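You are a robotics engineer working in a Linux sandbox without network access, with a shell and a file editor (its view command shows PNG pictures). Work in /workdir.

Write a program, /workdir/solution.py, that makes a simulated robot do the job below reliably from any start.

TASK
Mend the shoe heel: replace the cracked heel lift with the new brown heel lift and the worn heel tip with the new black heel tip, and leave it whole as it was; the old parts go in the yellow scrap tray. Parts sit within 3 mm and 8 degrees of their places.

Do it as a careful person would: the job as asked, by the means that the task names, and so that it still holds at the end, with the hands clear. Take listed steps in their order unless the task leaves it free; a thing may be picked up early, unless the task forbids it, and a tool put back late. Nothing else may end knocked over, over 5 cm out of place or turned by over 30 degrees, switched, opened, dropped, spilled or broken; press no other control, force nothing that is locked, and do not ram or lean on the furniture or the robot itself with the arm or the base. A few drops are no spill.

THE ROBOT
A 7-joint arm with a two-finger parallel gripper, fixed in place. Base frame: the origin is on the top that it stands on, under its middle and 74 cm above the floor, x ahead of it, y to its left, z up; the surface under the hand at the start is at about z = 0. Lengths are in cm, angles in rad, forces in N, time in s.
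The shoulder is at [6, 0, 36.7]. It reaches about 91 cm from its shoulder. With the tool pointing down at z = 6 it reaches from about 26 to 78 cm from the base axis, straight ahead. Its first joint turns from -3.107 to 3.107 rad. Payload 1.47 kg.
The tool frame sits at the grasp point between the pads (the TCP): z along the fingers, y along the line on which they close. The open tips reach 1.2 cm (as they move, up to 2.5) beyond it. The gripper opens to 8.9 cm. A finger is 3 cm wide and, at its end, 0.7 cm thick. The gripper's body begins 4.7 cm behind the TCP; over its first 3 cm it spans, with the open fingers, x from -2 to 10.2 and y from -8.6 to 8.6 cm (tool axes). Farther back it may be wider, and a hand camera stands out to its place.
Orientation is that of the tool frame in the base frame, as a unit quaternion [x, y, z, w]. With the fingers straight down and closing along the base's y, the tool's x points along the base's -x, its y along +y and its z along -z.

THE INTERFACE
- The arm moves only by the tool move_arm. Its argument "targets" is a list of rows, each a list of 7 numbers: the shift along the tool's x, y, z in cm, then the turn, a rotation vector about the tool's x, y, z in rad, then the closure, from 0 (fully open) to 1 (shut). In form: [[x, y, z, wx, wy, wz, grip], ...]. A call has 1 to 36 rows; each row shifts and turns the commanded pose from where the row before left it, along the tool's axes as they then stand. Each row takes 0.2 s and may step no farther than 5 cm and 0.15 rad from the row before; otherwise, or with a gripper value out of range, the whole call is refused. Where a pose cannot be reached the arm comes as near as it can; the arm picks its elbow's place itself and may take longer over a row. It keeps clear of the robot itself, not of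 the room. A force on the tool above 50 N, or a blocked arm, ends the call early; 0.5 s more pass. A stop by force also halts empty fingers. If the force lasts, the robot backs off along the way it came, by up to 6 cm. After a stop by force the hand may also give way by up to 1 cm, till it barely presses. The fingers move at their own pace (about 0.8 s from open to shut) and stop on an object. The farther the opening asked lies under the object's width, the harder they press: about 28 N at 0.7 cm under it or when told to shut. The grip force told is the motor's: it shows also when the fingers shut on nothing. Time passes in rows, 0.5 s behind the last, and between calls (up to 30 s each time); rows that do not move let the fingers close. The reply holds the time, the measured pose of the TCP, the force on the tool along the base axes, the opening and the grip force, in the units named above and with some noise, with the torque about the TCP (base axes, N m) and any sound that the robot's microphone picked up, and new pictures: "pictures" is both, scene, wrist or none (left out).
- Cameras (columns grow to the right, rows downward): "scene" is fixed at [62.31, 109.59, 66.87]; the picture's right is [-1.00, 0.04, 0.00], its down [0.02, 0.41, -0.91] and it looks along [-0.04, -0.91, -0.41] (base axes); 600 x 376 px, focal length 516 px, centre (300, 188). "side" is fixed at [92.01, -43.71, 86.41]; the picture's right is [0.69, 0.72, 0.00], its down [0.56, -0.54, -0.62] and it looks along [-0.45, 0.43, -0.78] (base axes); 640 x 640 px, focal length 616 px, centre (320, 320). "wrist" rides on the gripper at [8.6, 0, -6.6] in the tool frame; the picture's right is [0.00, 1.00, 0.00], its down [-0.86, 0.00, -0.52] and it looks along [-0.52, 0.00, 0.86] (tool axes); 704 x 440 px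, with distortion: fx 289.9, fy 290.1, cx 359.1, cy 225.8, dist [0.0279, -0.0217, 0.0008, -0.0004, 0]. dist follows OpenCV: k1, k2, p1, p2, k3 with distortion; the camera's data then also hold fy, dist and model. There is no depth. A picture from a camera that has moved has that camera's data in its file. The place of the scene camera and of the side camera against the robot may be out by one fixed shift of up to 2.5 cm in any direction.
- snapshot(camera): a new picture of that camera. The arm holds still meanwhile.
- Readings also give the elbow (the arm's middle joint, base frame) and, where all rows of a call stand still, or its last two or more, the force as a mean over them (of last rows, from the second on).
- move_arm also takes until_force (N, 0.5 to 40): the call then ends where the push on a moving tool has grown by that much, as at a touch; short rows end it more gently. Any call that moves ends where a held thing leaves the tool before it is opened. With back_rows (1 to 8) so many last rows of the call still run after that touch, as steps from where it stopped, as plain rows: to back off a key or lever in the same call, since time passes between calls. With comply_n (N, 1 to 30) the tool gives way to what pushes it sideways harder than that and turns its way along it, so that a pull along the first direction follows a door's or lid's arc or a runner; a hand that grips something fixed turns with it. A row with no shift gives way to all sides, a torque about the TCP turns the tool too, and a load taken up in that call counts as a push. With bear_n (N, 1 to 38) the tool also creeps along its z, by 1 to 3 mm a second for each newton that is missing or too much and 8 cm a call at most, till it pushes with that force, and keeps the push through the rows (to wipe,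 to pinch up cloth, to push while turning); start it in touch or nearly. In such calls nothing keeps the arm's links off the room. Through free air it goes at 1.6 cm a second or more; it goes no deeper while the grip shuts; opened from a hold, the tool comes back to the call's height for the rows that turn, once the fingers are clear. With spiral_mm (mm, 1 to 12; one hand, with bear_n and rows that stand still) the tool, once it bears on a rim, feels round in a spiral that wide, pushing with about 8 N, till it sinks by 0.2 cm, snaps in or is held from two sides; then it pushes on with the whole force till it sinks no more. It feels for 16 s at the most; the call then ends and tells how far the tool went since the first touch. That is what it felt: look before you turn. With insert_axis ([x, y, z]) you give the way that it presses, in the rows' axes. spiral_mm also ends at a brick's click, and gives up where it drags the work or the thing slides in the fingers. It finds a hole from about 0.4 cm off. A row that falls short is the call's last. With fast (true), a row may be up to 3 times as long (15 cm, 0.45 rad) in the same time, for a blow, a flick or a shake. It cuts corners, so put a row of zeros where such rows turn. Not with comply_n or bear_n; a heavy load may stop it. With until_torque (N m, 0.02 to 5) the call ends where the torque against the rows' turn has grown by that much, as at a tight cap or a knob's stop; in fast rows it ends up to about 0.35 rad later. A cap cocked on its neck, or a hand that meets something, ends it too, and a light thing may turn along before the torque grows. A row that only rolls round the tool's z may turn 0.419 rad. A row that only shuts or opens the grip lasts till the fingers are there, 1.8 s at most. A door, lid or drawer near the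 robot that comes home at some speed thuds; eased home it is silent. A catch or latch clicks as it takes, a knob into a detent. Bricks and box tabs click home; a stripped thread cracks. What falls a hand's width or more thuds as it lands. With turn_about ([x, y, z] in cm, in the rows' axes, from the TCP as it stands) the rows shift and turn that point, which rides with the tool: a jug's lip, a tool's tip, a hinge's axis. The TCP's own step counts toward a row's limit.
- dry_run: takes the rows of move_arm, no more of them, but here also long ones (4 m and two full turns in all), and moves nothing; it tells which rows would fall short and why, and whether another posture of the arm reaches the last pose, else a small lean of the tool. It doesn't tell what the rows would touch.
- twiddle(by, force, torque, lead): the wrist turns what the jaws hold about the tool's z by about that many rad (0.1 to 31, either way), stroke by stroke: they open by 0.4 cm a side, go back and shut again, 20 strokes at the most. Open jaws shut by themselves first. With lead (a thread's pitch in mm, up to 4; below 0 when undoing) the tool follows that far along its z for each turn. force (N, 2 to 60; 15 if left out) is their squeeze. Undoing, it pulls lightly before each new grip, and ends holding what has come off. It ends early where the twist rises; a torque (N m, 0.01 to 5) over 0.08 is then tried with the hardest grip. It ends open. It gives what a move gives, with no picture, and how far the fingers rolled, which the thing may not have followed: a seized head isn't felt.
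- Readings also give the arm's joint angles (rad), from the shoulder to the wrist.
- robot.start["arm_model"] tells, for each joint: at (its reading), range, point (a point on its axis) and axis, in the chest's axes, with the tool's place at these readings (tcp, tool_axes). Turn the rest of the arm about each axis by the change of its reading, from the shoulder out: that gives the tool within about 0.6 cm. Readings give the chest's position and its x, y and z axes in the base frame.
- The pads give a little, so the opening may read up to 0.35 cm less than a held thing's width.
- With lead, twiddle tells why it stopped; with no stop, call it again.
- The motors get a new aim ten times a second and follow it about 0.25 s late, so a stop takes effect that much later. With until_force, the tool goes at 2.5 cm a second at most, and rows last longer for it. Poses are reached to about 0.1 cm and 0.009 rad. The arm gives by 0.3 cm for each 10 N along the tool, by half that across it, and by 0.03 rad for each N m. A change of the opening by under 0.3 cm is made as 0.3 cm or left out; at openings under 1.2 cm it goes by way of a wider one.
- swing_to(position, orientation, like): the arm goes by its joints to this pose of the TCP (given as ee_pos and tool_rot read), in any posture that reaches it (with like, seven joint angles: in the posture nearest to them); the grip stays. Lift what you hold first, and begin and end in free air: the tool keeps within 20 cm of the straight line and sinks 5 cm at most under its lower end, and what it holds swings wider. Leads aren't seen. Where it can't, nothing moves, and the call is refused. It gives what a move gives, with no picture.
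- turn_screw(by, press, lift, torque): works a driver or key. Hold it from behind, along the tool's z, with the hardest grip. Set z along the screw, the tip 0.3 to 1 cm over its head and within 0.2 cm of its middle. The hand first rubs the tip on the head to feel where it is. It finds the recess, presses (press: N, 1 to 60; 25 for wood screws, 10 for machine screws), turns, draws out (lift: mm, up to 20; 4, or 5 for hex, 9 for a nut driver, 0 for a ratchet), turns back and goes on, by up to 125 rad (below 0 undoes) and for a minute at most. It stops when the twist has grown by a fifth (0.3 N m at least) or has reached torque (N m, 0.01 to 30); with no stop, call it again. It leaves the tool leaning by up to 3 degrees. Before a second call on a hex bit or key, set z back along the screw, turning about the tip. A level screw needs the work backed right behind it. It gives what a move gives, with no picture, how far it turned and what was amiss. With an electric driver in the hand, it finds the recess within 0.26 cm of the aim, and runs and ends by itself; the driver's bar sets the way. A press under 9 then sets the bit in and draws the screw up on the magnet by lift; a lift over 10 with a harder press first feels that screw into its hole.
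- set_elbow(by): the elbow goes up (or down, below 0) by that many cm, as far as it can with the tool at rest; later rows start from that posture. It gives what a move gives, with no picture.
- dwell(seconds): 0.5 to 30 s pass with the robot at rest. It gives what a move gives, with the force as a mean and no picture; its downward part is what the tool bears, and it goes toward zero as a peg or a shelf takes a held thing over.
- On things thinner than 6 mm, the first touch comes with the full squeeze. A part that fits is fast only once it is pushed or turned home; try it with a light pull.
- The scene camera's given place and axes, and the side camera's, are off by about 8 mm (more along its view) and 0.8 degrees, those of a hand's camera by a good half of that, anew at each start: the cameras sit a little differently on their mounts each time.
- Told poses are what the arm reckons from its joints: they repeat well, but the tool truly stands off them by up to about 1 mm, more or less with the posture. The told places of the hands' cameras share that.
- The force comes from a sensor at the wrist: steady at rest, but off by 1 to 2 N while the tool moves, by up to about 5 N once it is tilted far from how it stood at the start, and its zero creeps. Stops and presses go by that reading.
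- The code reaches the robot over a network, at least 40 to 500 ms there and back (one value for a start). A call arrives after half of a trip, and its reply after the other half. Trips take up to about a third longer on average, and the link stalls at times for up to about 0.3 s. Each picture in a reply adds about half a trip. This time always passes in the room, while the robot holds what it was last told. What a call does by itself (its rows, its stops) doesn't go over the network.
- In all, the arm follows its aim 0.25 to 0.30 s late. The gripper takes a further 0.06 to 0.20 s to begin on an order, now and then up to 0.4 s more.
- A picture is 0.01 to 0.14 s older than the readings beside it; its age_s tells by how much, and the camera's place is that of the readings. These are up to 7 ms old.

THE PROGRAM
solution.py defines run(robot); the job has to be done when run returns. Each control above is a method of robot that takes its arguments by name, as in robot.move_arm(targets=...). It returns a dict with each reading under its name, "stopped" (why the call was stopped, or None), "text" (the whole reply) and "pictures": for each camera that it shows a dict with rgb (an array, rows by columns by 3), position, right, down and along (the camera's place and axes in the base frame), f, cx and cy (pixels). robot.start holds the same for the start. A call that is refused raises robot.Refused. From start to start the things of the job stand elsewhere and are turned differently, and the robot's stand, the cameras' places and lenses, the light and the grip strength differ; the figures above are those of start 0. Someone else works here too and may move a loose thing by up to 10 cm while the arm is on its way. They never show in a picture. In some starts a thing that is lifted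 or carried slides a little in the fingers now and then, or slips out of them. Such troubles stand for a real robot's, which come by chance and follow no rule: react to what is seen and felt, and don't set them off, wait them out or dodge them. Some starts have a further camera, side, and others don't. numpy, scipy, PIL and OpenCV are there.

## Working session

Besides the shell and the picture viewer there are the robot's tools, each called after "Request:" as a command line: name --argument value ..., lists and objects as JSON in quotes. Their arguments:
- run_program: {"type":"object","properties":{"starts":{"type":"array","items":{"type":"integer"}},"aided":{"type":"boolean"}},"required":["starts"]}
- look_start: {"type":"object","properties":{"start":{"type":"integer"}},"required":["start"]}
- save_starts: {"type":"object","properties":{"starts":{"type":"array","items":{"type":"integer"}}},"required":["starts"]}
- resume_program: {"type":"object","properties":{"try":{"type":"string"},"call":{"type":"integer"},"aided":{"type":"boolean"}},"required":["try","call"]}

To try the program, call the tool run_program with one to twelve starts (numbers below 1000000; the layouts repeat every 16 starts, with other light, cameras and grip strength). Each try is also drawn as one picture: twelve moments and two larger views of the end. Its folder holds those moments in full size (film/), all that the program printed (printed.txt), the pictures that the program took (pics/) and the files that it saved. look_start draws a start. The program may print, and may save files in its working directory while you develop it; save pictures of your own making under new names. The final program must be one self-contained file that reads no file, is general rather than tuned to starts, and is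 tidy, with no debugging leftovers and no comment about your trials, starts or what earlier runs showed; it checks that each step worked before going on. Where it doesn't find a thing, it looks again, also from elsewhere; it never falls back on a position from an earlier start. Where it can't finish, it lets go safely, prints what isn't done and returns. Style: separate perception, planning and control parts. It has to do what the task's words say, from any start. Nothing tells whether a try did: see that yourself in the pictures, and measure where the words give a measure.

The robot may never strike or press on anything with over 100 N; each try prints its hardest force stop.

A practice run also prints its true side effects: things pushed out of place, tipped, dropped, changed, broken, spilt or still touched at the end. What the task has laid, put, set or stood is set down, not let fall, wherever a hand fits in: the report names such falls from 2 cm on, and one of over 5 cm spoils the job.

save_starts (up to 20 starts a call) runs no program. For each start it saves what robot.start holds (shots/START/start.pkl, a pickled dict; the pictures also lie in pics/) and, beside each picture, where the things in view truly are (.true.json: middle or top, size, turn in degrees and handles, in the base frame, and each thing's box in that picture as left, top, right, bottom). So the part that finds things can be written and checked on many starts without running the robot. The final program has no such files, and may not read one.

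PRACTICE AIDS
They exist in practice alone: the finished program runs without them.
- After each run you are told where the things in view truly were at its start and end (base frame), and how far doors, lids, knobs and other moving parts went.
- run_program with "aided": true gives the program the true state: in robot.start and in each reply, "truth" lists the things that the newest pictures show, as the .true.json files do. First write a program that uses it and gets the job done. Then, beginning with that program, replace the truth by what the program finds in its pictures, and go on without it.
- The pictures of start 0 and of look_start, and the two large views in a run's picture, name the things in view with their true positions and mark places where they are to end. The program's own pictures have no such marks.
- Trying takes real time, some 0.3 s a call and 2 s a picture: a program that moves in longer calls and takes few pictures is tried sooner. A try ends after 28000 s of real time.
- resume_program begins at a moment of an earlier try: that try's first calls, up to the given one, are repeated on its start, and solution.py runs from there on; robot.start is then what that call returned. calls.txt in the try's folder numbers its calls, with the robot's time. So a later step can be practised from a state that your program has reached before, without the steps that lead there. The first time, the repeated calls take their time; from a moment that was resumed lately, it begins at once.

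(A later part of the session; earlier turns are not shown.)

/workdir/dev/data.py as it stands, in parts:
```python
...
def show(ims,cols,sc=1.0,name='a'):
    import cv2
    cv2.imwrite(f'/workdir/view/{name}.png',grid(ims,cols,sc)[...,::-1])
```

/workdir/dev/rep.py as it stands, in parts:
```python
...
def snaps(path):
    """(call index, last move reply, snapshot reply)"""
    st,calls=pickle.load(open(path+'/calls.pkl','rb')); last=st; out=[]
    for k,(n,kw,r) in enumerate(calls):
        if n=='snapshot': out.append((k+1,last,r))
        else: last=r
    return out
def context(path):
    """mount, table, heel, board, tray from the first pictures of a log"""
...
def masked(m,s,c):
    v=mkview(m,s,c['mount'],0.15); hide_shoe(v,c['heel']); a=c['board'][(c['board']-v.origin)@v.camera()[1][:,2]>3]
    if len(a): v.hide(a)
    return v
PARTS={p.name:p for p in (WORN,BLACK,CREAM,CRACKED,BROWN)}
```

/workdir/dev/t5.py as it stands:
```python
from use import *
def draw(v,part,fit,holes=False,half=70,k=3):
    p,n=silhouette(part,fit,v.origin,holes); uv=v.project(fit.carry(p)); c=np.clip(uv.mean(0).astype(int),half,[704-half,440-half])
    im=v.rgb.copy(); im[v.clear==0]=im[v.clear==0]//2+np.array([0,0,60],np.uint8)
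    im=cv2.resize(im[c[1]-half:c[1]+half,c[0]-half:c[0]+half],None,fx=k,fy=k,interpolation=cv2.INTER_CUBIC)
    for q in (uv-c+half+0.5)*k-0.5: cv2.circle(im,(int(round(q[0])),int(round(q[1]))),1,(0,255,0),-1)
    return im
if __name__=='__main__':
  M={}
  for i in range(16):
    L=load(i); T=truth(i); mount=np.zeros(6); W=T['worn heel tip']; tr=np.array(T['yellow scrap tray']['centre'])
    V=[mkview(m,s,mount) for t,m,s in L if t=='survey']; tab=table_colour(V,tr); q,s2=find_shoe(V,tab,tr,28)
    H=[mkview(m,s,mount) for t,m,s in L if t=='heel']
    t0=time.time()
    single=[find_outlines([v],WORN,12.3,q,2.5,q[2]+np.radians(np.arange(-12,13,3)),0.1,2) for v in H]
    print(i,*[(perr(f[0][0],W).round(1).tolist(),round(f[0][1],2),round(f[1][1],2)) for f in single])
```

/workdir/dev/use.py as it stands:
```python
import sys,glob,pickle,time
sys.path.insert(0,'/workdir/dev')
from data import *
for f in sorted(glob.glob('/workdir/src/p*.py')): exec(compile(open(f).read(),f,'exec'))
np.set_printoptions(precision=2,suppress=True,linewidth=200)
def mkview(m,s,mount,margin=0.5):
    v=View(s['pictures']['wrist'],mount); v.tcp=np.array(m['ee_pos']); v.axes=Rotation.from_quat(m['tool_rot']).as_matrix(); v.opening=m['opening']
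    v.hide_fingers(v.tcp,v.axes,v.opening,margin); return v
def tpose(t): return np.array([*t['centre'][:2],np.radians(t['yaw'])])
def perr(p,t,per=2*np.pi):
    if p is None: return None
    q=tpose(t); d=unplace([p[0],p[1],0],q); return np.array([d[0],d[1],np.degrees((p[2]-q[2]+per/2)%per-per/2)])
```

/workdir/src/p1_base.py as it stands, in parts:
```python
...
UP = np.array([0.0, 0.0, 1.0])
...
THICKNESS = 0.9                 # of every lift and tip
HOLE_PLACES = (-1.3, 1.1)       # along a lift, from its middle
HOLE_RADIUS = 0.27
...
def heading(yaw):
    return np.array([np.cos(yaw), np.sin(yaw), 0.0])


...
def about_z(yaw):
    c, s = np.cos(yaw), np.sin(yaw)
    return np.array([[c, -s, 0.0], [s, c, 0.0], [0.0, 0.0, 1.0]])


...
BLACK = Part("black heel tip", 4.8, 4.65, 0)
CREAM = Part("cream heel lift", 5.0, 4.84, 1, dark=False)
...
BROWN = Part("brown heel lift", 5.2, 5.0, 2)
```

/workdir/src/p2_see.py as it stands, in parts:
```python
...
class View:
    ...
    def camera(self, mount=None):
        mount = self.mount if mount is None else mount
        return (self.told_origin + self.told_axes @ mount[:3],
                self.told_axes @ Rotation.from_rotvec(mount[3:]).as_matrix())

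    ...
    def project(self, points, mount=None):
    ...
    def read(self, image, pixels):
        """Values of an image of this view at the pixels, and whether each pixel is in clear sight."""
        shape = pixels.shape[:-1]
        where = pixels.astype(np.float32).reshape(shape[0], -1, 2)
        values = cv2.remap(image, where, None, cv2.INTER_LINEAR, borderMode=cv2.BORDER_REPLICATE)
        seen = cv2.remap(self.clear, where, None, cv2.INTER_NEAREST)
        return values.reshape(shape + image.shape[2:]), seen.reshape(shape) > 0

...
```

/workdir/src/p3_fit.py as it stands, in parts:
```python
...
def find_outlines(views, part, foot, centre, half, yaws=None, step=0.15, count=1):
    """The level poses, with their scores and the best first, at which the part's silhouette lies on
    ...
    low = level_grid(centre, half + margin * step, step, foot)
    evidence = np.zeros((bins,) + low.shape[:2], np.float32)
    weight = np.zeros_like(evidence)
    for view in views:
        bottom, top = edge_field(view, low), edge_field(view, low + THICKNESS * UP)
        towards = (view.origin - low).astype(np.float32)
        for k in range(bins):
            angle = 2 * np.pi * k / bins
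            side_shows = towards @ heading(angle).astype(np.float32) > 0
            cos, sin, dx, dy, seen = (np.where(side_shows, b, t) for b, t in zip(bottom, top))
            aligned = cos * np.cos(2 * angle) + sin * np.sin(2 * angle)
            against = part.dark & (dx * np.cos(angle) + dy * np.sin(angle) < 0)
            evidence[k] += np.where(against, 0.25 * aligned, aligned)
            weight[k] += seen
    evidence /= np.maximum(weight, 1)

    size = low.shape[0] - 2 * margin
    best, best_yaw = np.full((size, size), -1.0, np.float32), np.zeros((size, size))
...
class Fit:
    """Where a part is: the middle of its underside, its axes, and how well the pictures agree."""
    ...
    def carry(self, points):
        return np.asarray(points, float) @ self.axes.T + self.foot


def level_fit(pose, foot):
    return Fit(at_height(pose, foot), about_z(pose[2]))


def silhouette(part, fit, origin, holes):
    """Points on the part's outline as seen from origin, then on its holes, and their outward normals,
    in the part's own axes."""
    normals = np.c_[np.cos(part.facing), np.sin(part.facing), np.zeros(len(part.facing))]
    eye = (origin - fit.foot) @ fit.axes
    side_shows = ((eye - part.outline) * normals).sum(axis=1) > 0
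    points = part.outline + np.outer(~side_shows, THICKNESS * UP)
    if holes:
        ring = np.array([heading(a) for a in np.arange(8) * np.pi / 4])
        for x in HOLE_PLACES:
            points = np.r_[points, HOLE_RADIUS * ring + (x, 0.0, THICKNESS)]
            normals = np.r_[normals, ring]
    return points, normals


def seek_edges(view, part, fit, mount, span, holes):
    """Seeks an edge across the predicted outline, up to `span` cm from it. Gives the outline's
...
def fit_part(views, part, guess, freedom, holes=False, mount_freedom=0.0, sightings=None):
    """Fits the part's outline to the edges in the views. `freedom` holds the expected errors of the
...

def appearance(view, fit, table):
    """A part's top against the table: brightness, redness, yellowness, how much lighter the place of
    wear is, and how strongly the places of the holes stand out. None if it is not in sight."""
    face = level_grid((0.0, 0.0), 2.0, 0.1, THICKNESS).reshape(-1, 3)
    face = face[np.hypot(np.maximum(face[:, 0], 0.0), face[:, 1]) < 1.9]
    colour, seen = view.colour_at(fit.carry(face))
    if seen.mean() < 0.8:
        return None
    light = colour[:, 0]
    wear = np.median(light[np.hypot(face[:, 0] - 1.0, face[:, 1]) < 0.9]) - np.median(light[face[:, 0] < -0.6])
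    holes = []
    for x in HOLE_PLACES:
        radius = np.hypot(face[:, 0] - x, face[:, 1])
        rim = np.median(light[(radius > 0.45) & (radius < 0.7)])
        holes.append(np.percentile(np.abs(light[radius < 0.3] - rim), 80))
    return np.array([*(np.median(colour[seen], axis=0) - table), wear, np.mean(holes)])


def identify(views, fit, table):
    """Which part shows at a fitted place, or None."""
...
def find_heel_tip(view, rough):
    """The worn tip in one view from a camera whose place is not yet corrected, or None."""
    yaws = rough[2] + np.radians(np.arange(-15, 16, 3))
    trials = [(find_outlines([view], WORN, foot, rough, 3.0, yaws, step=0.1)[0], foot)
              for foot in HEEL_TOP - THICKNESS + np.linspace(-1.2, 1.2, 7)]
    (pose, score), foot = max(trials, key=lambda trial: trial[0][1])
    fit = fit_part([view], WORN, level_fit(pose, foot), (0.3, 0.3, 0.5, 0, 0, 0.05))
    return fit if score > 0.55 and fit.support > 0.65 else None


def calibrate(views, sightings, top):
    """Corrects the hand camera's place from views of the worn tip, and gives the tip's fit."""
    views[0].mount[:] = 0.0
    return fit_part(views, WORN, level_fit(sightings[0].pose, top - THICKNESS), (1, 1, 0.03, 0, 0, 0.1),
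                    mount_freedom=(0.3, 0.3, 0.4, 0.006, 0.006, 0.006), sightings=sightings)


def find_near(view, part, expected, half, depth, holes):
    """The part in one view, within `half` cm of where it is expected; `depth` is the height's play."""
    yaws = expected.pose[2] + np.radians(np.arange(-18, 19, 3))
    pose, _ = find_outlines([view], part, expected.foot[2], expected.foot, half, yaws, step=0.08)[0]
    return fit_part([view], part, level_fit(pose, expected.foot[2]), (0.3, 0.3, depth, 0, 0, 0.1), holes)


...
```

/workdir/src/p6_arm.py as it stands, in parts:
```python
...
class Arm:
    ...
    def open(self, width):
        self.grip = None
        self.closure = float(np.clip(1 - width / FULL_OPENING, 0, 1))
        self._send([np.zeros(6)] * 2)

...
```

View /workdir/view/a.png

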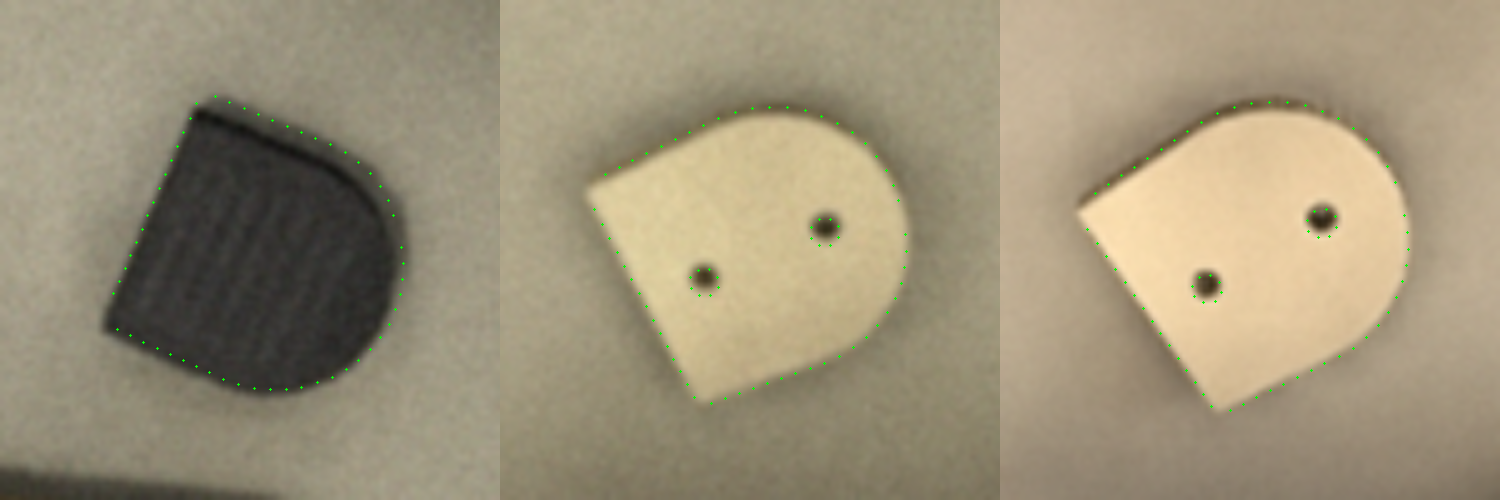

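```bash
cd /workdir/dev; cat > t14.py <<'E'
from rep import *; from t5 import draw
path='/workdir/runs/014_start27'; c=context(path)
k,m,s=[x for x in snaps(path) if x[0]==145][0]; v=masked(m,s,c); T={t['name']:t for t in s['truth']}['black heel tip']
ims=[]
for f0 in (level_fit(tpose(T),0),level_fit(tpose(T)+[0,0.3,0.05],0.1)):
    p,ac,px,found,ins=seek_edges(v,BLACK,f0,v.mount,0.4,False)
    print((((px-v.project(f0.carry(p)))*ac).sum(1)).round(1))
    g=fit_part([v],BLACK,f0,(0.3,0.3,0.15,0,0,0.1)); print(perr(g.pose,T),g.foot,g.support); ims+=[draw(v,BLACK,f0,False,50,4),draw(v,BLACK,g,False,50,4)]
print(c['mount'],s['pictures']['wrist']['age_s'])
show(ims,4,1,'a')
E
python t14.py
```

```text
[-0.9 -0.7 -0.6 -0.5 -0.5 -0.2 -0.4 -0.3 -0.1  0.1  0.   0.   0.2  0.3  0.4  0.5  1.1  3.9  0.9  1.   0.8  0.5  0.4  0.4  0.2  0.3  0.3  0.6  0.6  0.2  0.3  0.4  0.3 -0.7 -0.6 -0.6 -0.5 -0.5 -0.5
 -0.5 -0.8 -0.5 -0.4 -0.6 -0.6 -0.5 -0.6 -0.4 -0.4 -0.5 -0.5 -0.6 -0.6 -0.5 -0.5 -0.4]
[0.05 0.03 0.16] [44.53 17.05 -0.06] 0.9821428571428571
[ 1.2  1.2  1.   0.7  0.6  0.2 -0.  -0.2 -0.6 -0.9 -1.1 -1.3 -1.6 -1.7 -2.  -1.8  0.8  1.5  2.   1.5  1.3  1.5  1.1  0.7  0.9 -1.1 -1.2  2.1 -1.4  1.6  1.6  1.7  1.4  0.6  0.8  1.   1.2  1.3  1.4
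  1.2  1.2  2.1  2.   1.7  1.6  1.5  1.3  1.3  1.1  0.9  0.8  0.6  0.5  0.3  0.2  0. ]
[0.03 0.26 0.28] [44.41 17.25  0.2 ] 0.5535714285714286
[ 0.01  0.12 -0.7  -0.01 -0.    0.  ] 0.046
```

View /workdir/view/a.png

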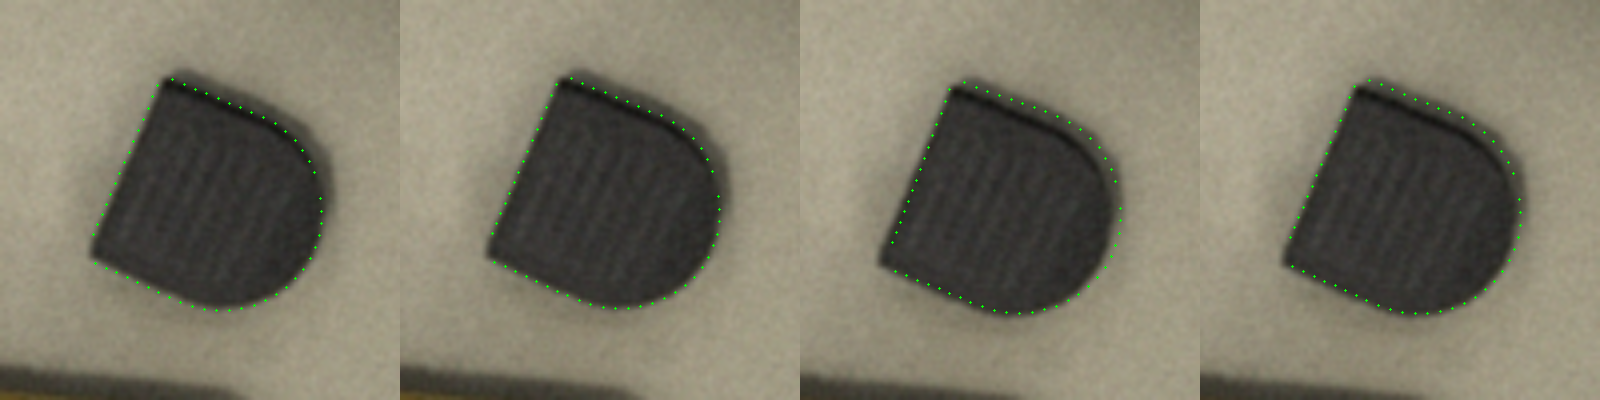

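```bash
cd /workdir/src; python - <<'E'
s=open('p3_fit.py').read()
a=s.index('def silhouette'); b=s.index('def appearance')
s=s[:a]+'''class Outline:
    """A part's predicted outline in one view, and the edges that the picture has across it."""

    def __init__(self, view, part, fit, mount, span, holes):
        self.view = view
        self.points, normals = part.outline.copy(), np.array([heading(a) for a in part.facing])
        eye = (view.camera(mount)[0] - fit.foot) @ fit.axes
        side_shows = part.dark & (((eye - self.points) * normals).sum(axis=1) > 0)
        self.points[~side_shows, 2] = THICKNESS
        ring = np.array([heading(a) for a in np.arange(8) * np.pi / 4])
        for x in HOLE_PLACES if holes else ():
            self.points = np.r_[self.points, HOLE_RADIUS * ring + (x, 0.0, THICKNESS)]
            normals = np.r_[normals, ring]
        dark_inside = part.dark | (np.arange(len(normals)) >= len(part.outline))

        self.pixels = view.project(fit.carry(self.points), mount)
        ahead, outside = (view.project(fit.carry(self.points + 0.05 * way), mount) - self.pixels
                          for way in (np.cross(UP, normals), normals))
        along = ahead / np.linalg.norm(ahead, axis=1, keepdims=True)
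        outside -= along * (outside * along).sum(axis=1, keepdims=True)
        self.across = outside / np.linalg.norm(outside, axis=1, keepdims=True)

        steps = int(max(span * np.linalg.norm(outside, axis=1).max() / 0.05, 2.0) * 2) + 1
        offsets = np.arange(-steps - 1, steps + 2) / 2
        line = self.pixels[:, None] + offsets[:, None] * self.across[:, None]
        profile = sum(view.read(view.smooth, line + k * along[:, None])[0] for k in (-1.4, 0.0, 1.4)) / 3
        change = profile[:, 2:] - profile[:, :-2]
        self.offsets = offsets[1:-1]
        self.slope = np.linalg.norm(change, axis=-1)
        self.strength = self.slope / (profile[:, 1:-1].mean(axis=-1) + 30)
        self.strength[dark_inside[:, None] & (change.sum(axis=-1) < 0)] *= 0.2
        self.in_sight = view.read(view.smooth, line[:, steps - 3:steps + 6])[1].all(axis=1)

    def shifts(self, fit, mount):
        """How far outward, in pixels, each point moves if the part and the camera stand like this."""
        return ((self.view.project(fit.carry(self.points), mount) - self.pixels) * self.across).sum(axis=1)

    def agreement(self, shifts):
        """For each row of shifts, the summed edge strength that the outline would then lie on."""
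        columns = np.clip(np.round(2 * (shifts - self.offsets[0])).astype(int), 0, len(self.offsets) - 1)
        return np.sqrt(self.strength)[np.arange(len(self.points)), columns] @ self.in_sight

    def edges(self):
        """The offset of the best edge near each point, and whether there is one."""
        inner, offsets = self.slope[:, 1:-1], self.offsets[1:-1]
        peaks = (inner >= self.slope[:, :-2]) & (inner > self.slope[:, 2:])
        merit = peaks * self.strength[:, 1:-1] / (1 + (offsets / 1.5) ** 2)
        rows, pick = np.arange(len(inner)), merit.argmax(axis=1)
        before, at, after = (self.slope[rows, pick + k] for k in range(3))
        offset = offsets[pick] + 0.25 * (before - after) / np.minimum(before - 2 * at + after, -1e-6)
        found = self.in_sight & peaks[rows, pick] & (self.strength[rows, pick + 1] > 0.035)
        return np.where(found, offset, 0.0), found


def settle(views, part, guess, depth, holes):
    """The level pose near a guess at which the part's outline agrees best with the views' edges."""
    heights = np.linspace(-2 * depth, 2 * depth, 2 * int(depth / 0.08) + 1) if depth > 0.08 else [0.0]
    sideways = np.linspace(-0.36, 0.36, 13)
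    trials = np.array(list(product(sideways, sideways, heights, np.linspace(-0.1, 0.1, 9))))

    def moved(change):
        return Fit(guess.foot + change[:3], about_z(change[3]) @ guess.axes)

    score = 0.0
    for view in views:
        outline = Outline(view, part, guess, None, 0.8, holes)
        score += outline.agreement(trials @ [outline.shifts(moved(0.01 * e), None) / 0.01 for e in np.eye(4)])
    return moved(trials[np.argmax(score * (1 - 0.01 * (trials[:, 2] / depth) ** 2))])


def fit_part(views, part, guess, depth, holes=False, tilt=0.0, mount_error=np.zeros(6), sightings=None):
    """Fits the part's outline to the edges in the views. `depth`, `tilt` and `mount_error` tell how
    far off the guess's height and tilt and the hand camera's told place may be; the latter is then
    corrected too. `sightings` are fits to the single views, to begin from where these disagree."""
    spread = np.r_[1.0, 1.0, depth, tilt, tilt, 0.2, mount_error]
    free = spread > 0
    mount = views[0].mount

    def unpack(values):
        change = np.zeros(12)
        change[free] = values * spread[free]
        fit = Fit(guess.foot + change[:3], Rotation.from_rotvec(change[3:6]).as_matrix() @ guess.axes)
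        return fit, mount + change[6:]

    def misses(values):
        fit, trial = unpack(values)
        return np.concatenate([outline.shifts(fit, trial) for outline in outlines]) - offsets

    values = np.zeros(free.sum())
    starts, trial = sightings or [settle(views, part, guess, depth, holes)] * len(views), mount
    for softness in ((1000.0, 2.0, 1.0), (1.0, 0.7), (0.7, 0.5)):
        outlines = [Outline(view, part, start, trial, 0.1, holes) for view, start in zip(views, starts)]
        offsets, found = map(np.concatenate, zip(*(outline.edges() for outline in outlines)))
        for soft in softness:
            weights = found / np.sqrt(1 + (misses(values) / soft) ** 2)
            values = least_squares(lambda v: np.r_[weights * misses(v), v], values, method="lm").x
        fit, trial = unpack(values)
        starts = [fit] * len(views)
    in_sight = np.concatenate([outline.in_sight for outline in outlines])
    fit.support = float((found & (np.abs(misses(values)) < 1.0)).sum() / max(in_sight.sum(), 1))
    fit.in_sight = float(in_sight.mean())
    mount[:] = trial
    return fit


'''+s[b:]
s=s.replace("            side_shows = towards @ heading(angle).astype(np.float32) > 0\n","            side_shows = part.dark & (towards @ heading(angle).astype(np.float32) > 0)\n")
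s=s.replace("level_fit(pose, foot), (0.3, 0.3, 0.5, 0, 0, 0.05))","level_fit(pose, foot), 0.25)")
s=s.replace('''top - THICKNESS), (1, 1, 0.03, 0, 0, 0.1),
                    mount_freedom=(0.3, 0.3, 0.4, 0.006, 0.006, 0.006), sightings=sightings)''','''top - THICKNESS), 0.03,
                    mount_error=(0.3, 0.3, 0.4, 0.006, 0.006, 0.006), sightings=sightings)''')
s=s.replace("level_fit(pose, expected.foot[2]), (0.3, 0.3, depth, 0, 0, 0.1), holes)","level_fit(pose, expected.foot[2]), depth, holes)")
open('p3_fit.py','w').write(s)
E
cd ../dev; python - <<'E'
s=open('t5.py').read()
s=s.replace("p,n=silhouette(part,fit,v.origin,holes); uv=v.project(fit.carry(p));","uv=Outline(v,part,fit,None,0.1,holes).pixels;")
open('t5.py','w').write(s)
E
rm ../runs/*/ctx.pkl; cat > t15.py <<'E'
from rep import *; from t5 import draw
from multiprocessing import Pool
cv2.setNumThreads(1)
def work(path):
    c=context(path); rows=[]
    for k,m,s in snaps(path)[9:]:
        if m['ee_pos'][2]<18.5 or m['opening']<8: continue
        v=masked(m,s,c); T=[t for t in s['truth'] if t['name'] in PARTS and t['centre'][2]<1.2]
        for tp in (BROWN,CREAM):
          for pose,sc in find_outlines([v],tp,0.1,m['ee_pos'],0.6*m['ee_pos'][2],count=5):
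            if sc<0.35: break
            f=fit_part([v],tp,level_fit(pose,0.1),0.2); p=identify([v],f,c['table'])
            if p is None or p.dark!=tp.dark: 
                continue
            g=fit_part([v],p,level_fit(f.pose,0.1),0.15,p.has_holes)
            t=[t for t in T if np.hypot(*perr(g.pose,t)[:2])<1.5]
            rows.append(dict(path=path[-11:],k=k,id=p.name,true=t[0]['name'] if t else None,sc=sc,sup=g.support,vis=g.in_sight,err=np.r_[perr(g.pose,t[0]),g.foot[2]-t[0]['centre'][2]+0.5] if t else None,im=draw(v,p,g,p.has_holes,45,2)))
    return rows
if __name__=='__main__':
    rows=sum(Pool(2).map(work,sorted(glob.glob('/workdir/runs/'+sys.argv[1]))),[]); pickle.dump(rows,open('det.pkl','wb'))
    for n in PARTS:
        R=[r for r in rows if r['true']==n==r['id']]; F=[r for r in rows if r['id']==n and r['true']!=n]
        if R: print(n,len(R),'\n',np.percentile([[r['sc'],r['sup'],*np.abs(r['err'])] for r in R],[0,5,50,95,100],axis=0).T.round(2).tolist())
        print('  false',len(F),sorted([(round(r['sup'],2),round(r['sc'],2),r['true'] and r['true'][:5]) for r in F],key=lambda x:-x[0])[:6])
    bad=sorted([r for r in rows if r['true']==r['id']],key=lambda r:r['sup'])[:9]+sorted([r for r in rows if r['true']!=r['id']],key=lambda r:-r['sup'])[:9]
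    show([r['im'] for r in bad],9,1,'a')
E
time python t15.py '014*'
```

```text
worn heel tip 33 
 [[0.39, 0.52, 0.68, 0.74, 0.75], [0.77, 0.84, 1.0, 1.0, 1.0], [0.02, 0.03, 0.09, 0.19, 0.28], [0.0, 0.01, 0.1, 0.17, 0.24], [0.0, 0.02, 0.21, 0.72, 1.3], [0.07, 0.1, 0.18, 0.26, 0.27]]
  false 1 [(0.41, 0.38, None)]
black heel tip 25 
 [[0.38, 0.39, 0.73, 0.78, 0.79], [0.54, 0.57, 0.96, 1.0, 1.0], [0.01, 0.02, 0.09, 0.18, 0.32], [0.0, 0.01, 0.08, 0.24, 0.41], [0.04, 0.11, 0.31, 91.42, 174.51], [0.0, 0.0, 0.04, 0.12, 0.14]]
  false 20 [(0.77, 0.39, 'worn '), (0.68, 0.41, None), (0.67, 0.37, None), (0.67, 0.4, None), (0.63, 0.39, None), (0.62, 0.38, None)]
cream heel lift 28 
 [[0.63, 0.68, 0.74, 0.78, 0.79], [0.97, 0.98, 1.0, 1.0, 1.0], [0.0, 0.01, 0.06, 0.21, 0.25], [0.0, 0.0, 0.03, 0.18, 0.22], [0.01, 0.02, 0.17, 0.51, 0.54], [0.0, 0.01, 0.04, 0.08, 0.09]]
  false 1 [(0.21, 0.39, None)]
cracked heel lift 17 
 [[0.36, 0.37, 0.43, 0.61, 0.67], [0.49, 0.59, 0.78, 1.0, 1.0], [0.01, 0.01, 0.06, 0.2, 0.26], [0.03, 0.03, 0.1, 0.31, 0.49], [0.17, 0.22, 0.41, 2.49, 5.16], [0.09, 0.13, 0.22, 0.26, 0.29]]
  false 1 [(0.29, 0.36, None)]
brown heel lift 13 
 [[0.48, 0.49, 0.79, 0.83, 0.84], [0.57, 0.59, 0.86, 0.97, 0.97], [0.01, 0.01, 0.05, 0.18, 0.18], [0.0, 0.01, 0.09, 0.18, 0.19], [0.01, 0.04, 0.34, 0.71, 0.86], [0.02, 0.04, 0.09, 0.17, 0.18]]
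  false 0 []
real	0m36.111s
user	1m8.907s
sys	0m1.425s
```

View /workdir/view/a.png

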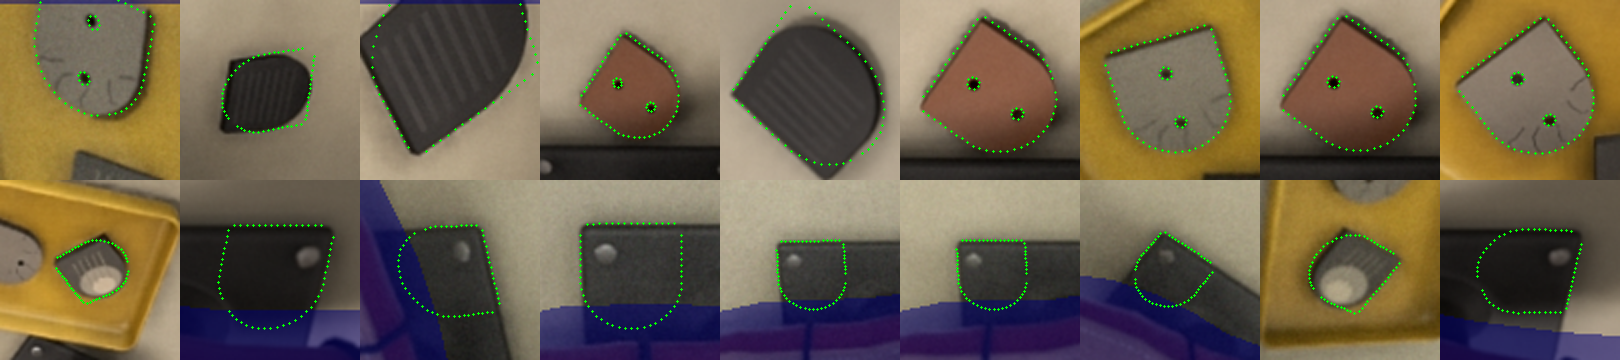

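```bash
cd /workdir && ls src dev && cat dev/build.sh && cat src/p1_base.py src/p2_see.py
```

```text
dev:
app.pkl
build.sh
cam.py
crop.py
data.py
dbg.py
det.pkl
ex1.py
ex2.py
ex3.py
ex4.py
ex5.py
ex6.py
ex7.py
ex8.py
ex9.py
lib0.py
mont.py
mounts.pkl
rep.py
t1.py
t10.py
t11.py
t12.py
t13.py
t14.py
t15.py
t2.py
t3.py
t4.py
t5.py
t6.py
t7.py
t8.py
t9.py
use.py

src:
p1_base.py
p2_see.py
p3_fit.py
p4_room.py
p5_plan.py
p6_arm.py
p7_job.py
#!/bin/bash
cd /workdir; cat src/p*.py > solution.py; [ "$1" = final ] || cat dev/dbg.py >> solution.py; python -c "import ast;ast.parse(open('solution.py').read())"
"""Mend a shoe heel: renew its cracked lift and its worn tip, and scrap the old parts.

The heel is a stack on two pins. The worn tip, the sound cream lift and the cracked lift come
off in turn; the brown lift, the cream lift and the black tip go on, and the tip is pressed home.

Sections: shapes, perception, planning, control, and the job that ties them together.
Lengths are in cm, angles in rad and forces in N. A pose on a level surface is [x, y, yaw].
"""
from dataclasses import dataclass
from itertools import combinations, product

import cv2
import numpy as np
from scipy.optimize import least_squares
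from scipy.spatial import cKDTree
from scipy.spatial.transform import Rotation

# ==================================================================================================
# Shapes
# ==================================================================================================

UP = np.array([0.0, 0.0, 1.0])
SHOULDER = np.array([6.0, 0.0, 36.7])
FULL_OPENING = 8.9

THICKNESS = 0.9                 # of every lift and tip
HOLE_PLACES = (-1.3, 1.1)       # along a lift, from its middle
HOLE_RADIUS = 0.27
HEEL_TOP = 13.2                 # of the whole heel, over the table
TRAY_HALF = np.array([6.5, 8.5])
TRAY_FLOOR = 0.4
TRAY_RIM = 2.5

# The upturned shoe, with x from the heel's middle towards its back: x, half width, top, underside.
SHOE = np.array([(-22.2, 0.1, 12.4, 11.0), (-21.0, 1.3, 12.5, 10.5), (-19.0, 2.7, 12.7, 9.8),
                 (-16.0, 3.8, 12.9, 9.0), (-13.0, 4.15, 12.9, 8.2), (-10.0, 3.9, 12.6, 7.5),
                 (-7.0, 3.2, 11.3, 6.0), (-4.0, 2.9, 10.2, 4.5), (0.0, 2.9, 9.6, 3.2),
                 (1.5, 2.5, 9.6, 3.2), (2.9, 0.3, 9.6, 3.2)])
STRAP_X = -10.2
PLATE = (-13.0, 1.0, 4.75, 0.6)  # the foot of the shoe's stand: x from, x to, half width, height


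class Stuck(Exception):
    """The job cannot go on."""


def wrap(angle):
    return (angle + np.pi) % (2 * np.pi) - np.pi


def heading(yaw):
    return np.array([np.cos(yaw), np.sin(yaw), 0.0])


def bearing(point):
    """Direction of a point as seen from the shoulder."""
    return np.arctan2(point[1] - SHOULDER[1], point[0] - SHOULDER[0])


def about_z(yaw):
    c, s = np.cos(yaw), np.sin(yaw)
    return np.array([[c, -s, 0.0], [s, c, 0.0], [0.0, 0.0, 1.0]])


def tool_axes(yaw, lean=0.0):
    """Fingers down with the camera towards yaw; a positive lean swings the fingers that way."""
    down = about_z(yaw) @ np.diag([1.0, -1.0, -1.0])
    return down @ Rotation.from_rotvec([0.0, lean, 0.0]).as_matrix()


def at_height(pose, z):
    return np.array([pose[0], pose[1], z])


def place(points, pose):
    """Points given in the axes of a level pose, in the base frame."""
    return np.asarray(points, float) @ about_z(pose[2]).T + at_height(pose, 0.0)


def unplace(points, pose):
    return (np.asarray(points, float) - at_height(pose, 0.0)) @ about_z(pose[2])


def level_grid(centre, half, step, z):
    """A square of level points; rows run along y and columns along x."""
    ticks = np.arange(-round(half / step), round(half / step) + 1) * step
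    x, y = np.meshgrid(centre[0] + ticks, centre[1] + ticks)
    return np.stack([x, y, np.full_like(x, z)], axis=-1)


def finger_reach(opening):
    """How far the fingertips stand beyond the TCP."""
    return float(np.interp(opening, (0.0, 1.5, 2.7, 4.4, 4.9, 5.8, 7.1, 8.9),
                           (2.46, 2.53, 2.52, 2.39, 2.35, 2.18, 1.87, 1.26)))


def shoe_profile(x):
    """Half width, top and underside of the shoe at x."""
    return [np.interp(x, SHOE[:, 0], SHOE[:, k], left=0.0, right=0.0) for k in (1, 2, 3)]


class Part:
    """A D-shaped lift or tip. Its x axis points to the round end; `level` is its place in the heel,
    counted down from the tip."""

    def __init__(self, name, length, width, level, dark=True):
        self.name, self.length, self.width, self.level, self.dark = name, length, width, level, dark
        self.has_holes = level > 0
        radius = width / 2
        hub = length / 2 - radius
        corner = 0.955 * radius
        turn = np.linspace(-np.pi / 2, np.pi / 2, 25)
        along = np.linspace(-length / 2 + 0.25, hub - 0.3, 8)
        side = np.interp(along, (-length / 2, hub), (corner, radius))
        across = np.linspace(-corner + 0.25, corner - 0.25, 15)
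        taper = np.arctan2(radius - corner, hub + length / 2)
        x = np.r_[hub + radius * np.cos(turn), along, along, np.full(15, -length / 2)]
        y = np.r_[radius * np.sin(turn), side, -side, across]
        self.outline = np.c_[x, y, np.zeros_like(x)]
        self.facing = np.r_[turn, np.full(8, np.pi / 2 + taper), np.full(8, -np.pi / 2 - taper),
                            np.full(15, np.pi)]


WORN = Part("worn heel tip", 4.8, 4.65, 0)
BLACK = Part("black heel tip", 4.8, 4.65, 0)
CREAM = Part("cream heel lift", 5.0, 4.84, 1, dark=False)
CRACKED = Part("cracked heel lift", 5.2, 5.0, 2)
BROWN = Part("brown heel lift", 5.2, 5.0, 2)


# ==================================================================================================
# Perception
# ==================================================================================================

class View:
    """A picture and its camera. `mount` corrects the camera's told place (shift, then turn, in its
    own axes); all views of the hand camera share one such array."""

    def __init__(self, picture, mount=None):
        self.rgb = np.asarray(picture["rgb"])
        self.mount = np.zeros(6) if mount is None else mount
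        self.told_origin = np.array(picture["position"], float)
        self.told_axes = np.column_stack([picture["right"], picture["down"], picture["along"]])
        self.focal = np.array([picture["f"], picture.get("fy", picture["f"])], float)
        self.centre = np.array([picture["cx"], picture["cy"]], float)
        self.distortion = np.array(picture.get("dist", np.zeros(5)), float)
        self.smooth = cv2.GaussianBlur(self.rgb.astype(np.float32), (0, 0), 0.8)
        self.log = np.log(self.smooth + 4.0)
        red, green, blue = np.moveaxis(self.log, -1, 0)
        self.colour = np.stack([(red + green + blue) / 3, red - green, green - blue], axis=-1)
        self.clear = np.zeros(self.rgb.shape[:2], np.uint8)
        self.clear[2:-2, 2:-2] = 1

    def camera(self, mount=None):
        mount = self.mount if mount is None else mount
        return (self.told_origin + self.told_axes @ mount[:3],
                self.told_axes @ Rotation.from_rotvec(mount[3:]).as_matrix())

    @property
    def origin(self):
        return self.camera()[0]

    def project(self, points, mount=None):
        origin, axes = self.camera(mount)
        local = (points - origin) @ axes
        depth = np.maximum(local[..., 2], 0.01)
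        x, y = local[..., 0] / depth, local[..., 1] / depth
        k1, k2, p1, p2, k3 = self.distortion
        r2 = np.minimum(x * x + y * y, 2.6)
        radial = 1 + r2 * (k1 + r2 * (k2 + r2 * k3))
        bent = np.stack([x * radial + 2 * p1 * x * y + p2 * (r2 + 2 * x * x),
                         y * radial + 2 * p2 * x * y + p1 * (r2 + 2 * y * y)], axis=-1)
        return np.clip(bent * self.focal + self.centre, -5000, 5000)

    def rays(self, pixels):
        matrix = np.array([[self.focal[0], 0, self.centre[0]], [0, self.focal[1], self.centre[1]],
                           [0, 0, 1]])
        flat = cv2.undistortPoints(np.array(pixels, float).reshape(-1, 1, 2), matrix, self.distortion)
        rays = np.c_[flat[:, 0], np.ones(len(flat))] @ self.camera()[1].T
        return rays / np.linalg.norm(rays, axis=1, keepdims=True)

    def read(self, image, pixels):
        """Values of an image of this view at the pixels, and whether each pixel is in clear sight."""
        shape = pixels.shape[:-1]
        where = pixels.astype(np.float32).reshape(shape[0], -1, 2)
        values = cv2.remap(image, where, None, cv2.INTER_LINEAR, borderMode=cv2.BORDER_REPLICATE)
        seen = cv2.remap(self.clear, where, None, cv2.INTER_NEAREST)
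        return values.reshape(shape + image.shape[2:]), seen.reshape(shape) > 0

    def colour_at(self, points):
        """Log brightness, redness and yellowness at points of the room, and which are in sight."""
        return self.read(self.colour, self.project(points))

    def hide(self, points):
        """Marks what lies behind the convex hull of the points as out of sight."""
        hull = cv2.convexHull(np.round(self.project(points)).astype(np.int32))
        cv2.fillConvexPoly(self.clear, hull, 0)

    def hide_fingers(self, tcp, axes, opening, margin):
        reach, inner = finger_reach(opening), opening / 2
        finger = [(1.5, inner, reach), (1.5, inner + 0.75, reach), (1.5, inner + 1.35, reach - 1.0),
                  (1.5, inner + 1.7, -2.3), (1.5, inner, -2.3)]
        link = [(1.5, inner, -1.2), (1.5, inner + 2.0, -1.8), (1.3, 8.7, -5.4), (1.5, 1.5, -5.0)]
        for corners in (np.array(finger), np.array(link)):
            grown = corners + margin * np.sign(corners - corners.mean(axis=0) * (0, 1, 1))
            for side in (1, -1):
                self.hide(np.r_[grown * (1, side, 1), grown * (-1, side, 1)] @ axes.T + tcp)


def best_match(evidence, grid, template, yaws):
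    """The pose at which a template, given as weights over its own x and y, best fits a map, and the
    share of its full score that it gets there."""
    step = grid[0, 1, 0] - grid[0, 0, 0]
    patch = level_grid((0.0, 0.0), 25.0, step, 0.0)
    best = (-np.inf, None)
    for yaw in yaws:
        local = patch @ about_z(yaw)
        kernel = template(local[..., 0], local[..., 1]).astype(np.float32)
        score = cv2.filter2D(evidence, -1, kernel / np.abs(kernel).sum(), borderType=cv2.BORDER_CONSTANT)
        row, column = np.unravel_index(score.argmax(), score.shape)
        if score[row, column] > best[0]:
            best = (float(score[row, column]), np.array([*grid[row, column, :2], yaw]))
    return best[1], best[0]


def colour_map(views, grid, likeness):
    """Mean over the views of a colour's likeness (-1 to 1) on a grid; 0 where no view sees it."""
    total, count = np.zeros(grid.shape[:2]), np.zeros(grid.shape[:2])
    for view in views:
        colour, seen = view.colour_at(grid)
        total += np.where(seen, likeness(colour), 0.0)
        count += seen
    return (total / np.maximum(count, 1)).astype(np.float32)


def ramp(value, low, high):
    return np.clip((value - low) / (high - low), 0.0, 1.0)


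def tray_hints(view):
    """Places on the table where a picture shows something like the yellow tray, best first."""
    colour = view.colour - np.median(view.colour, axis=(0, 1))
    yellow = (colour[..., 2] > 0.55) & (colour[..., 1] < 0.45 * colour[..., 2]) & (colour[..., 0] > -0.9)
    _, _, stats, middles = cv2.connectedComponentsWithStats(yellow.astype(np.uint8))
    hints = []
    for pixels, middle in zip(stats[1:, cv2.CC_STAT_AREA], middles[1:]):
        ray = view.rays([middle])[0]
        if ray[2] > -0.1:
            continue
        distance = (TRAY_RIM / 2 - view.origin[2]) / ray[2]
        point = view.origin + distance * ray
        area = pixels * (distance / view.focal[0]) ** 2 / -ray[2]
        if 40 < area < 700 and 20 < np.hypot(*point[:2]) < 85:
            hints.append((abs(np.log(area / 260)), point))
    return [point for _, point in sorted(hints, key=lambda hint: hint[0])]


def table_colour(views, centre):
    """The most common colour of the level surface round a point."""
    grid = level_grid(centre, 20.0, 0.5, 0.0)
    colours = np.concatenate([colour[seen] for colour, seen in (v.colour_at(grid) for v in views)])
    counts, red, yellow = np.histogram2d(colours[:, 1], colours[:, 2], bins=60, range=[(-0.6, 0.6)] * 2)
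    row, column = np.unravel_index(counts.argmax(), counts.shape)
    near = np.hypot(colours[:, 1] - red[row] - 0.01, colours[:, 2] - yellow[column] - 0.01) < 0.04
    return np.median(colours[near], axis=0)


def find_tray(views, table, centre, radius):
    """Pose of the tray, with x along its short side, or None."""
    def likeness(colour):
        tint = colour - table
        return 2 * ramp(tint[..., 2] - 0.8 * np.abs(tint[..., 1]), 0.12, 0.24) - 1

    def template(x, y):
        outside = np.maximum(np.abs(x) - TRAY_HALF[0], np.abs(y) - TRAY_HALF[1]) - 0.3
        return np.where(outside < 0, 1.0, -1.0) * (np.abs(outside) < 2.5)

    grid = level_grid(centre, radius + 12.0, 0.5, TRAY_RIM / 2)
    pose, _ = best_match(colour_map(views, grid, likeness), grid, template, np.radians(np.arange(0, 180, 6)))
    grid = level_grid(pose, 15.0, 0.25, TRAY_RIM / 2)
    yaws = pose[2] + np.radians(np.arange(-6, 7, 1.5))
    pose, score = best_match(colour_map(views, grid, likeness), grid, template, yaws)
    return (pose if score > 0.45 else None), score


def find_shoe(views, table, centre, radius):
    """Rough pose of the heel, from the tan sole that lies level in front of it, or None."""
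    def likeness(colour):
        tint = colour - table
        off = np.hypot((tint[..., 1] - 0.21) / 0.13, (tint[..., 2] - 0.28) / 0.17)
        return 2 * ramp(off, 1.3, 0.8) * ramp(tint[..., 0], -0.85, -0.55) - 1

    def template(x, y):
        outside = np.abs(y) - shoe_profile(x)[0]
        outside = np.maximum(outside, np.maximum(SHOE[0, 0] - x, x - SHOE[-1, 0]))
        weight = np.where(outside < 0, 1.0, -0.7 * (outside < 2.0) * (x < -6.0))
        weight[(outside < 0) & (np.abs(x - STRAP_X) < 0.4)] = -1.0
        weight[(outside < 0) & (x > -3.5)] = 0.0
        weight[np.hypot(x, y) < 2.2] = -1.0
        return weight

    height = HEEL_TOP - 0.7
    grid = level_grid(centre, radius + 22.0, 0.6, height)
    pose, _ = best_match(colour_map(views, grid, likeness), grid, template, np.radians(np.arange(0, 360, 5)))
    grid = level_grid(pose, 27.0, 0.3, height)
    yaws = pose[2] + np.radians(np.arange(-5, 6, 1.25))
    pose, score = best_match(colour_map(views, grid, likeness), grid, template, yaws)
    return (pose if score > 0.4 else None), score
```

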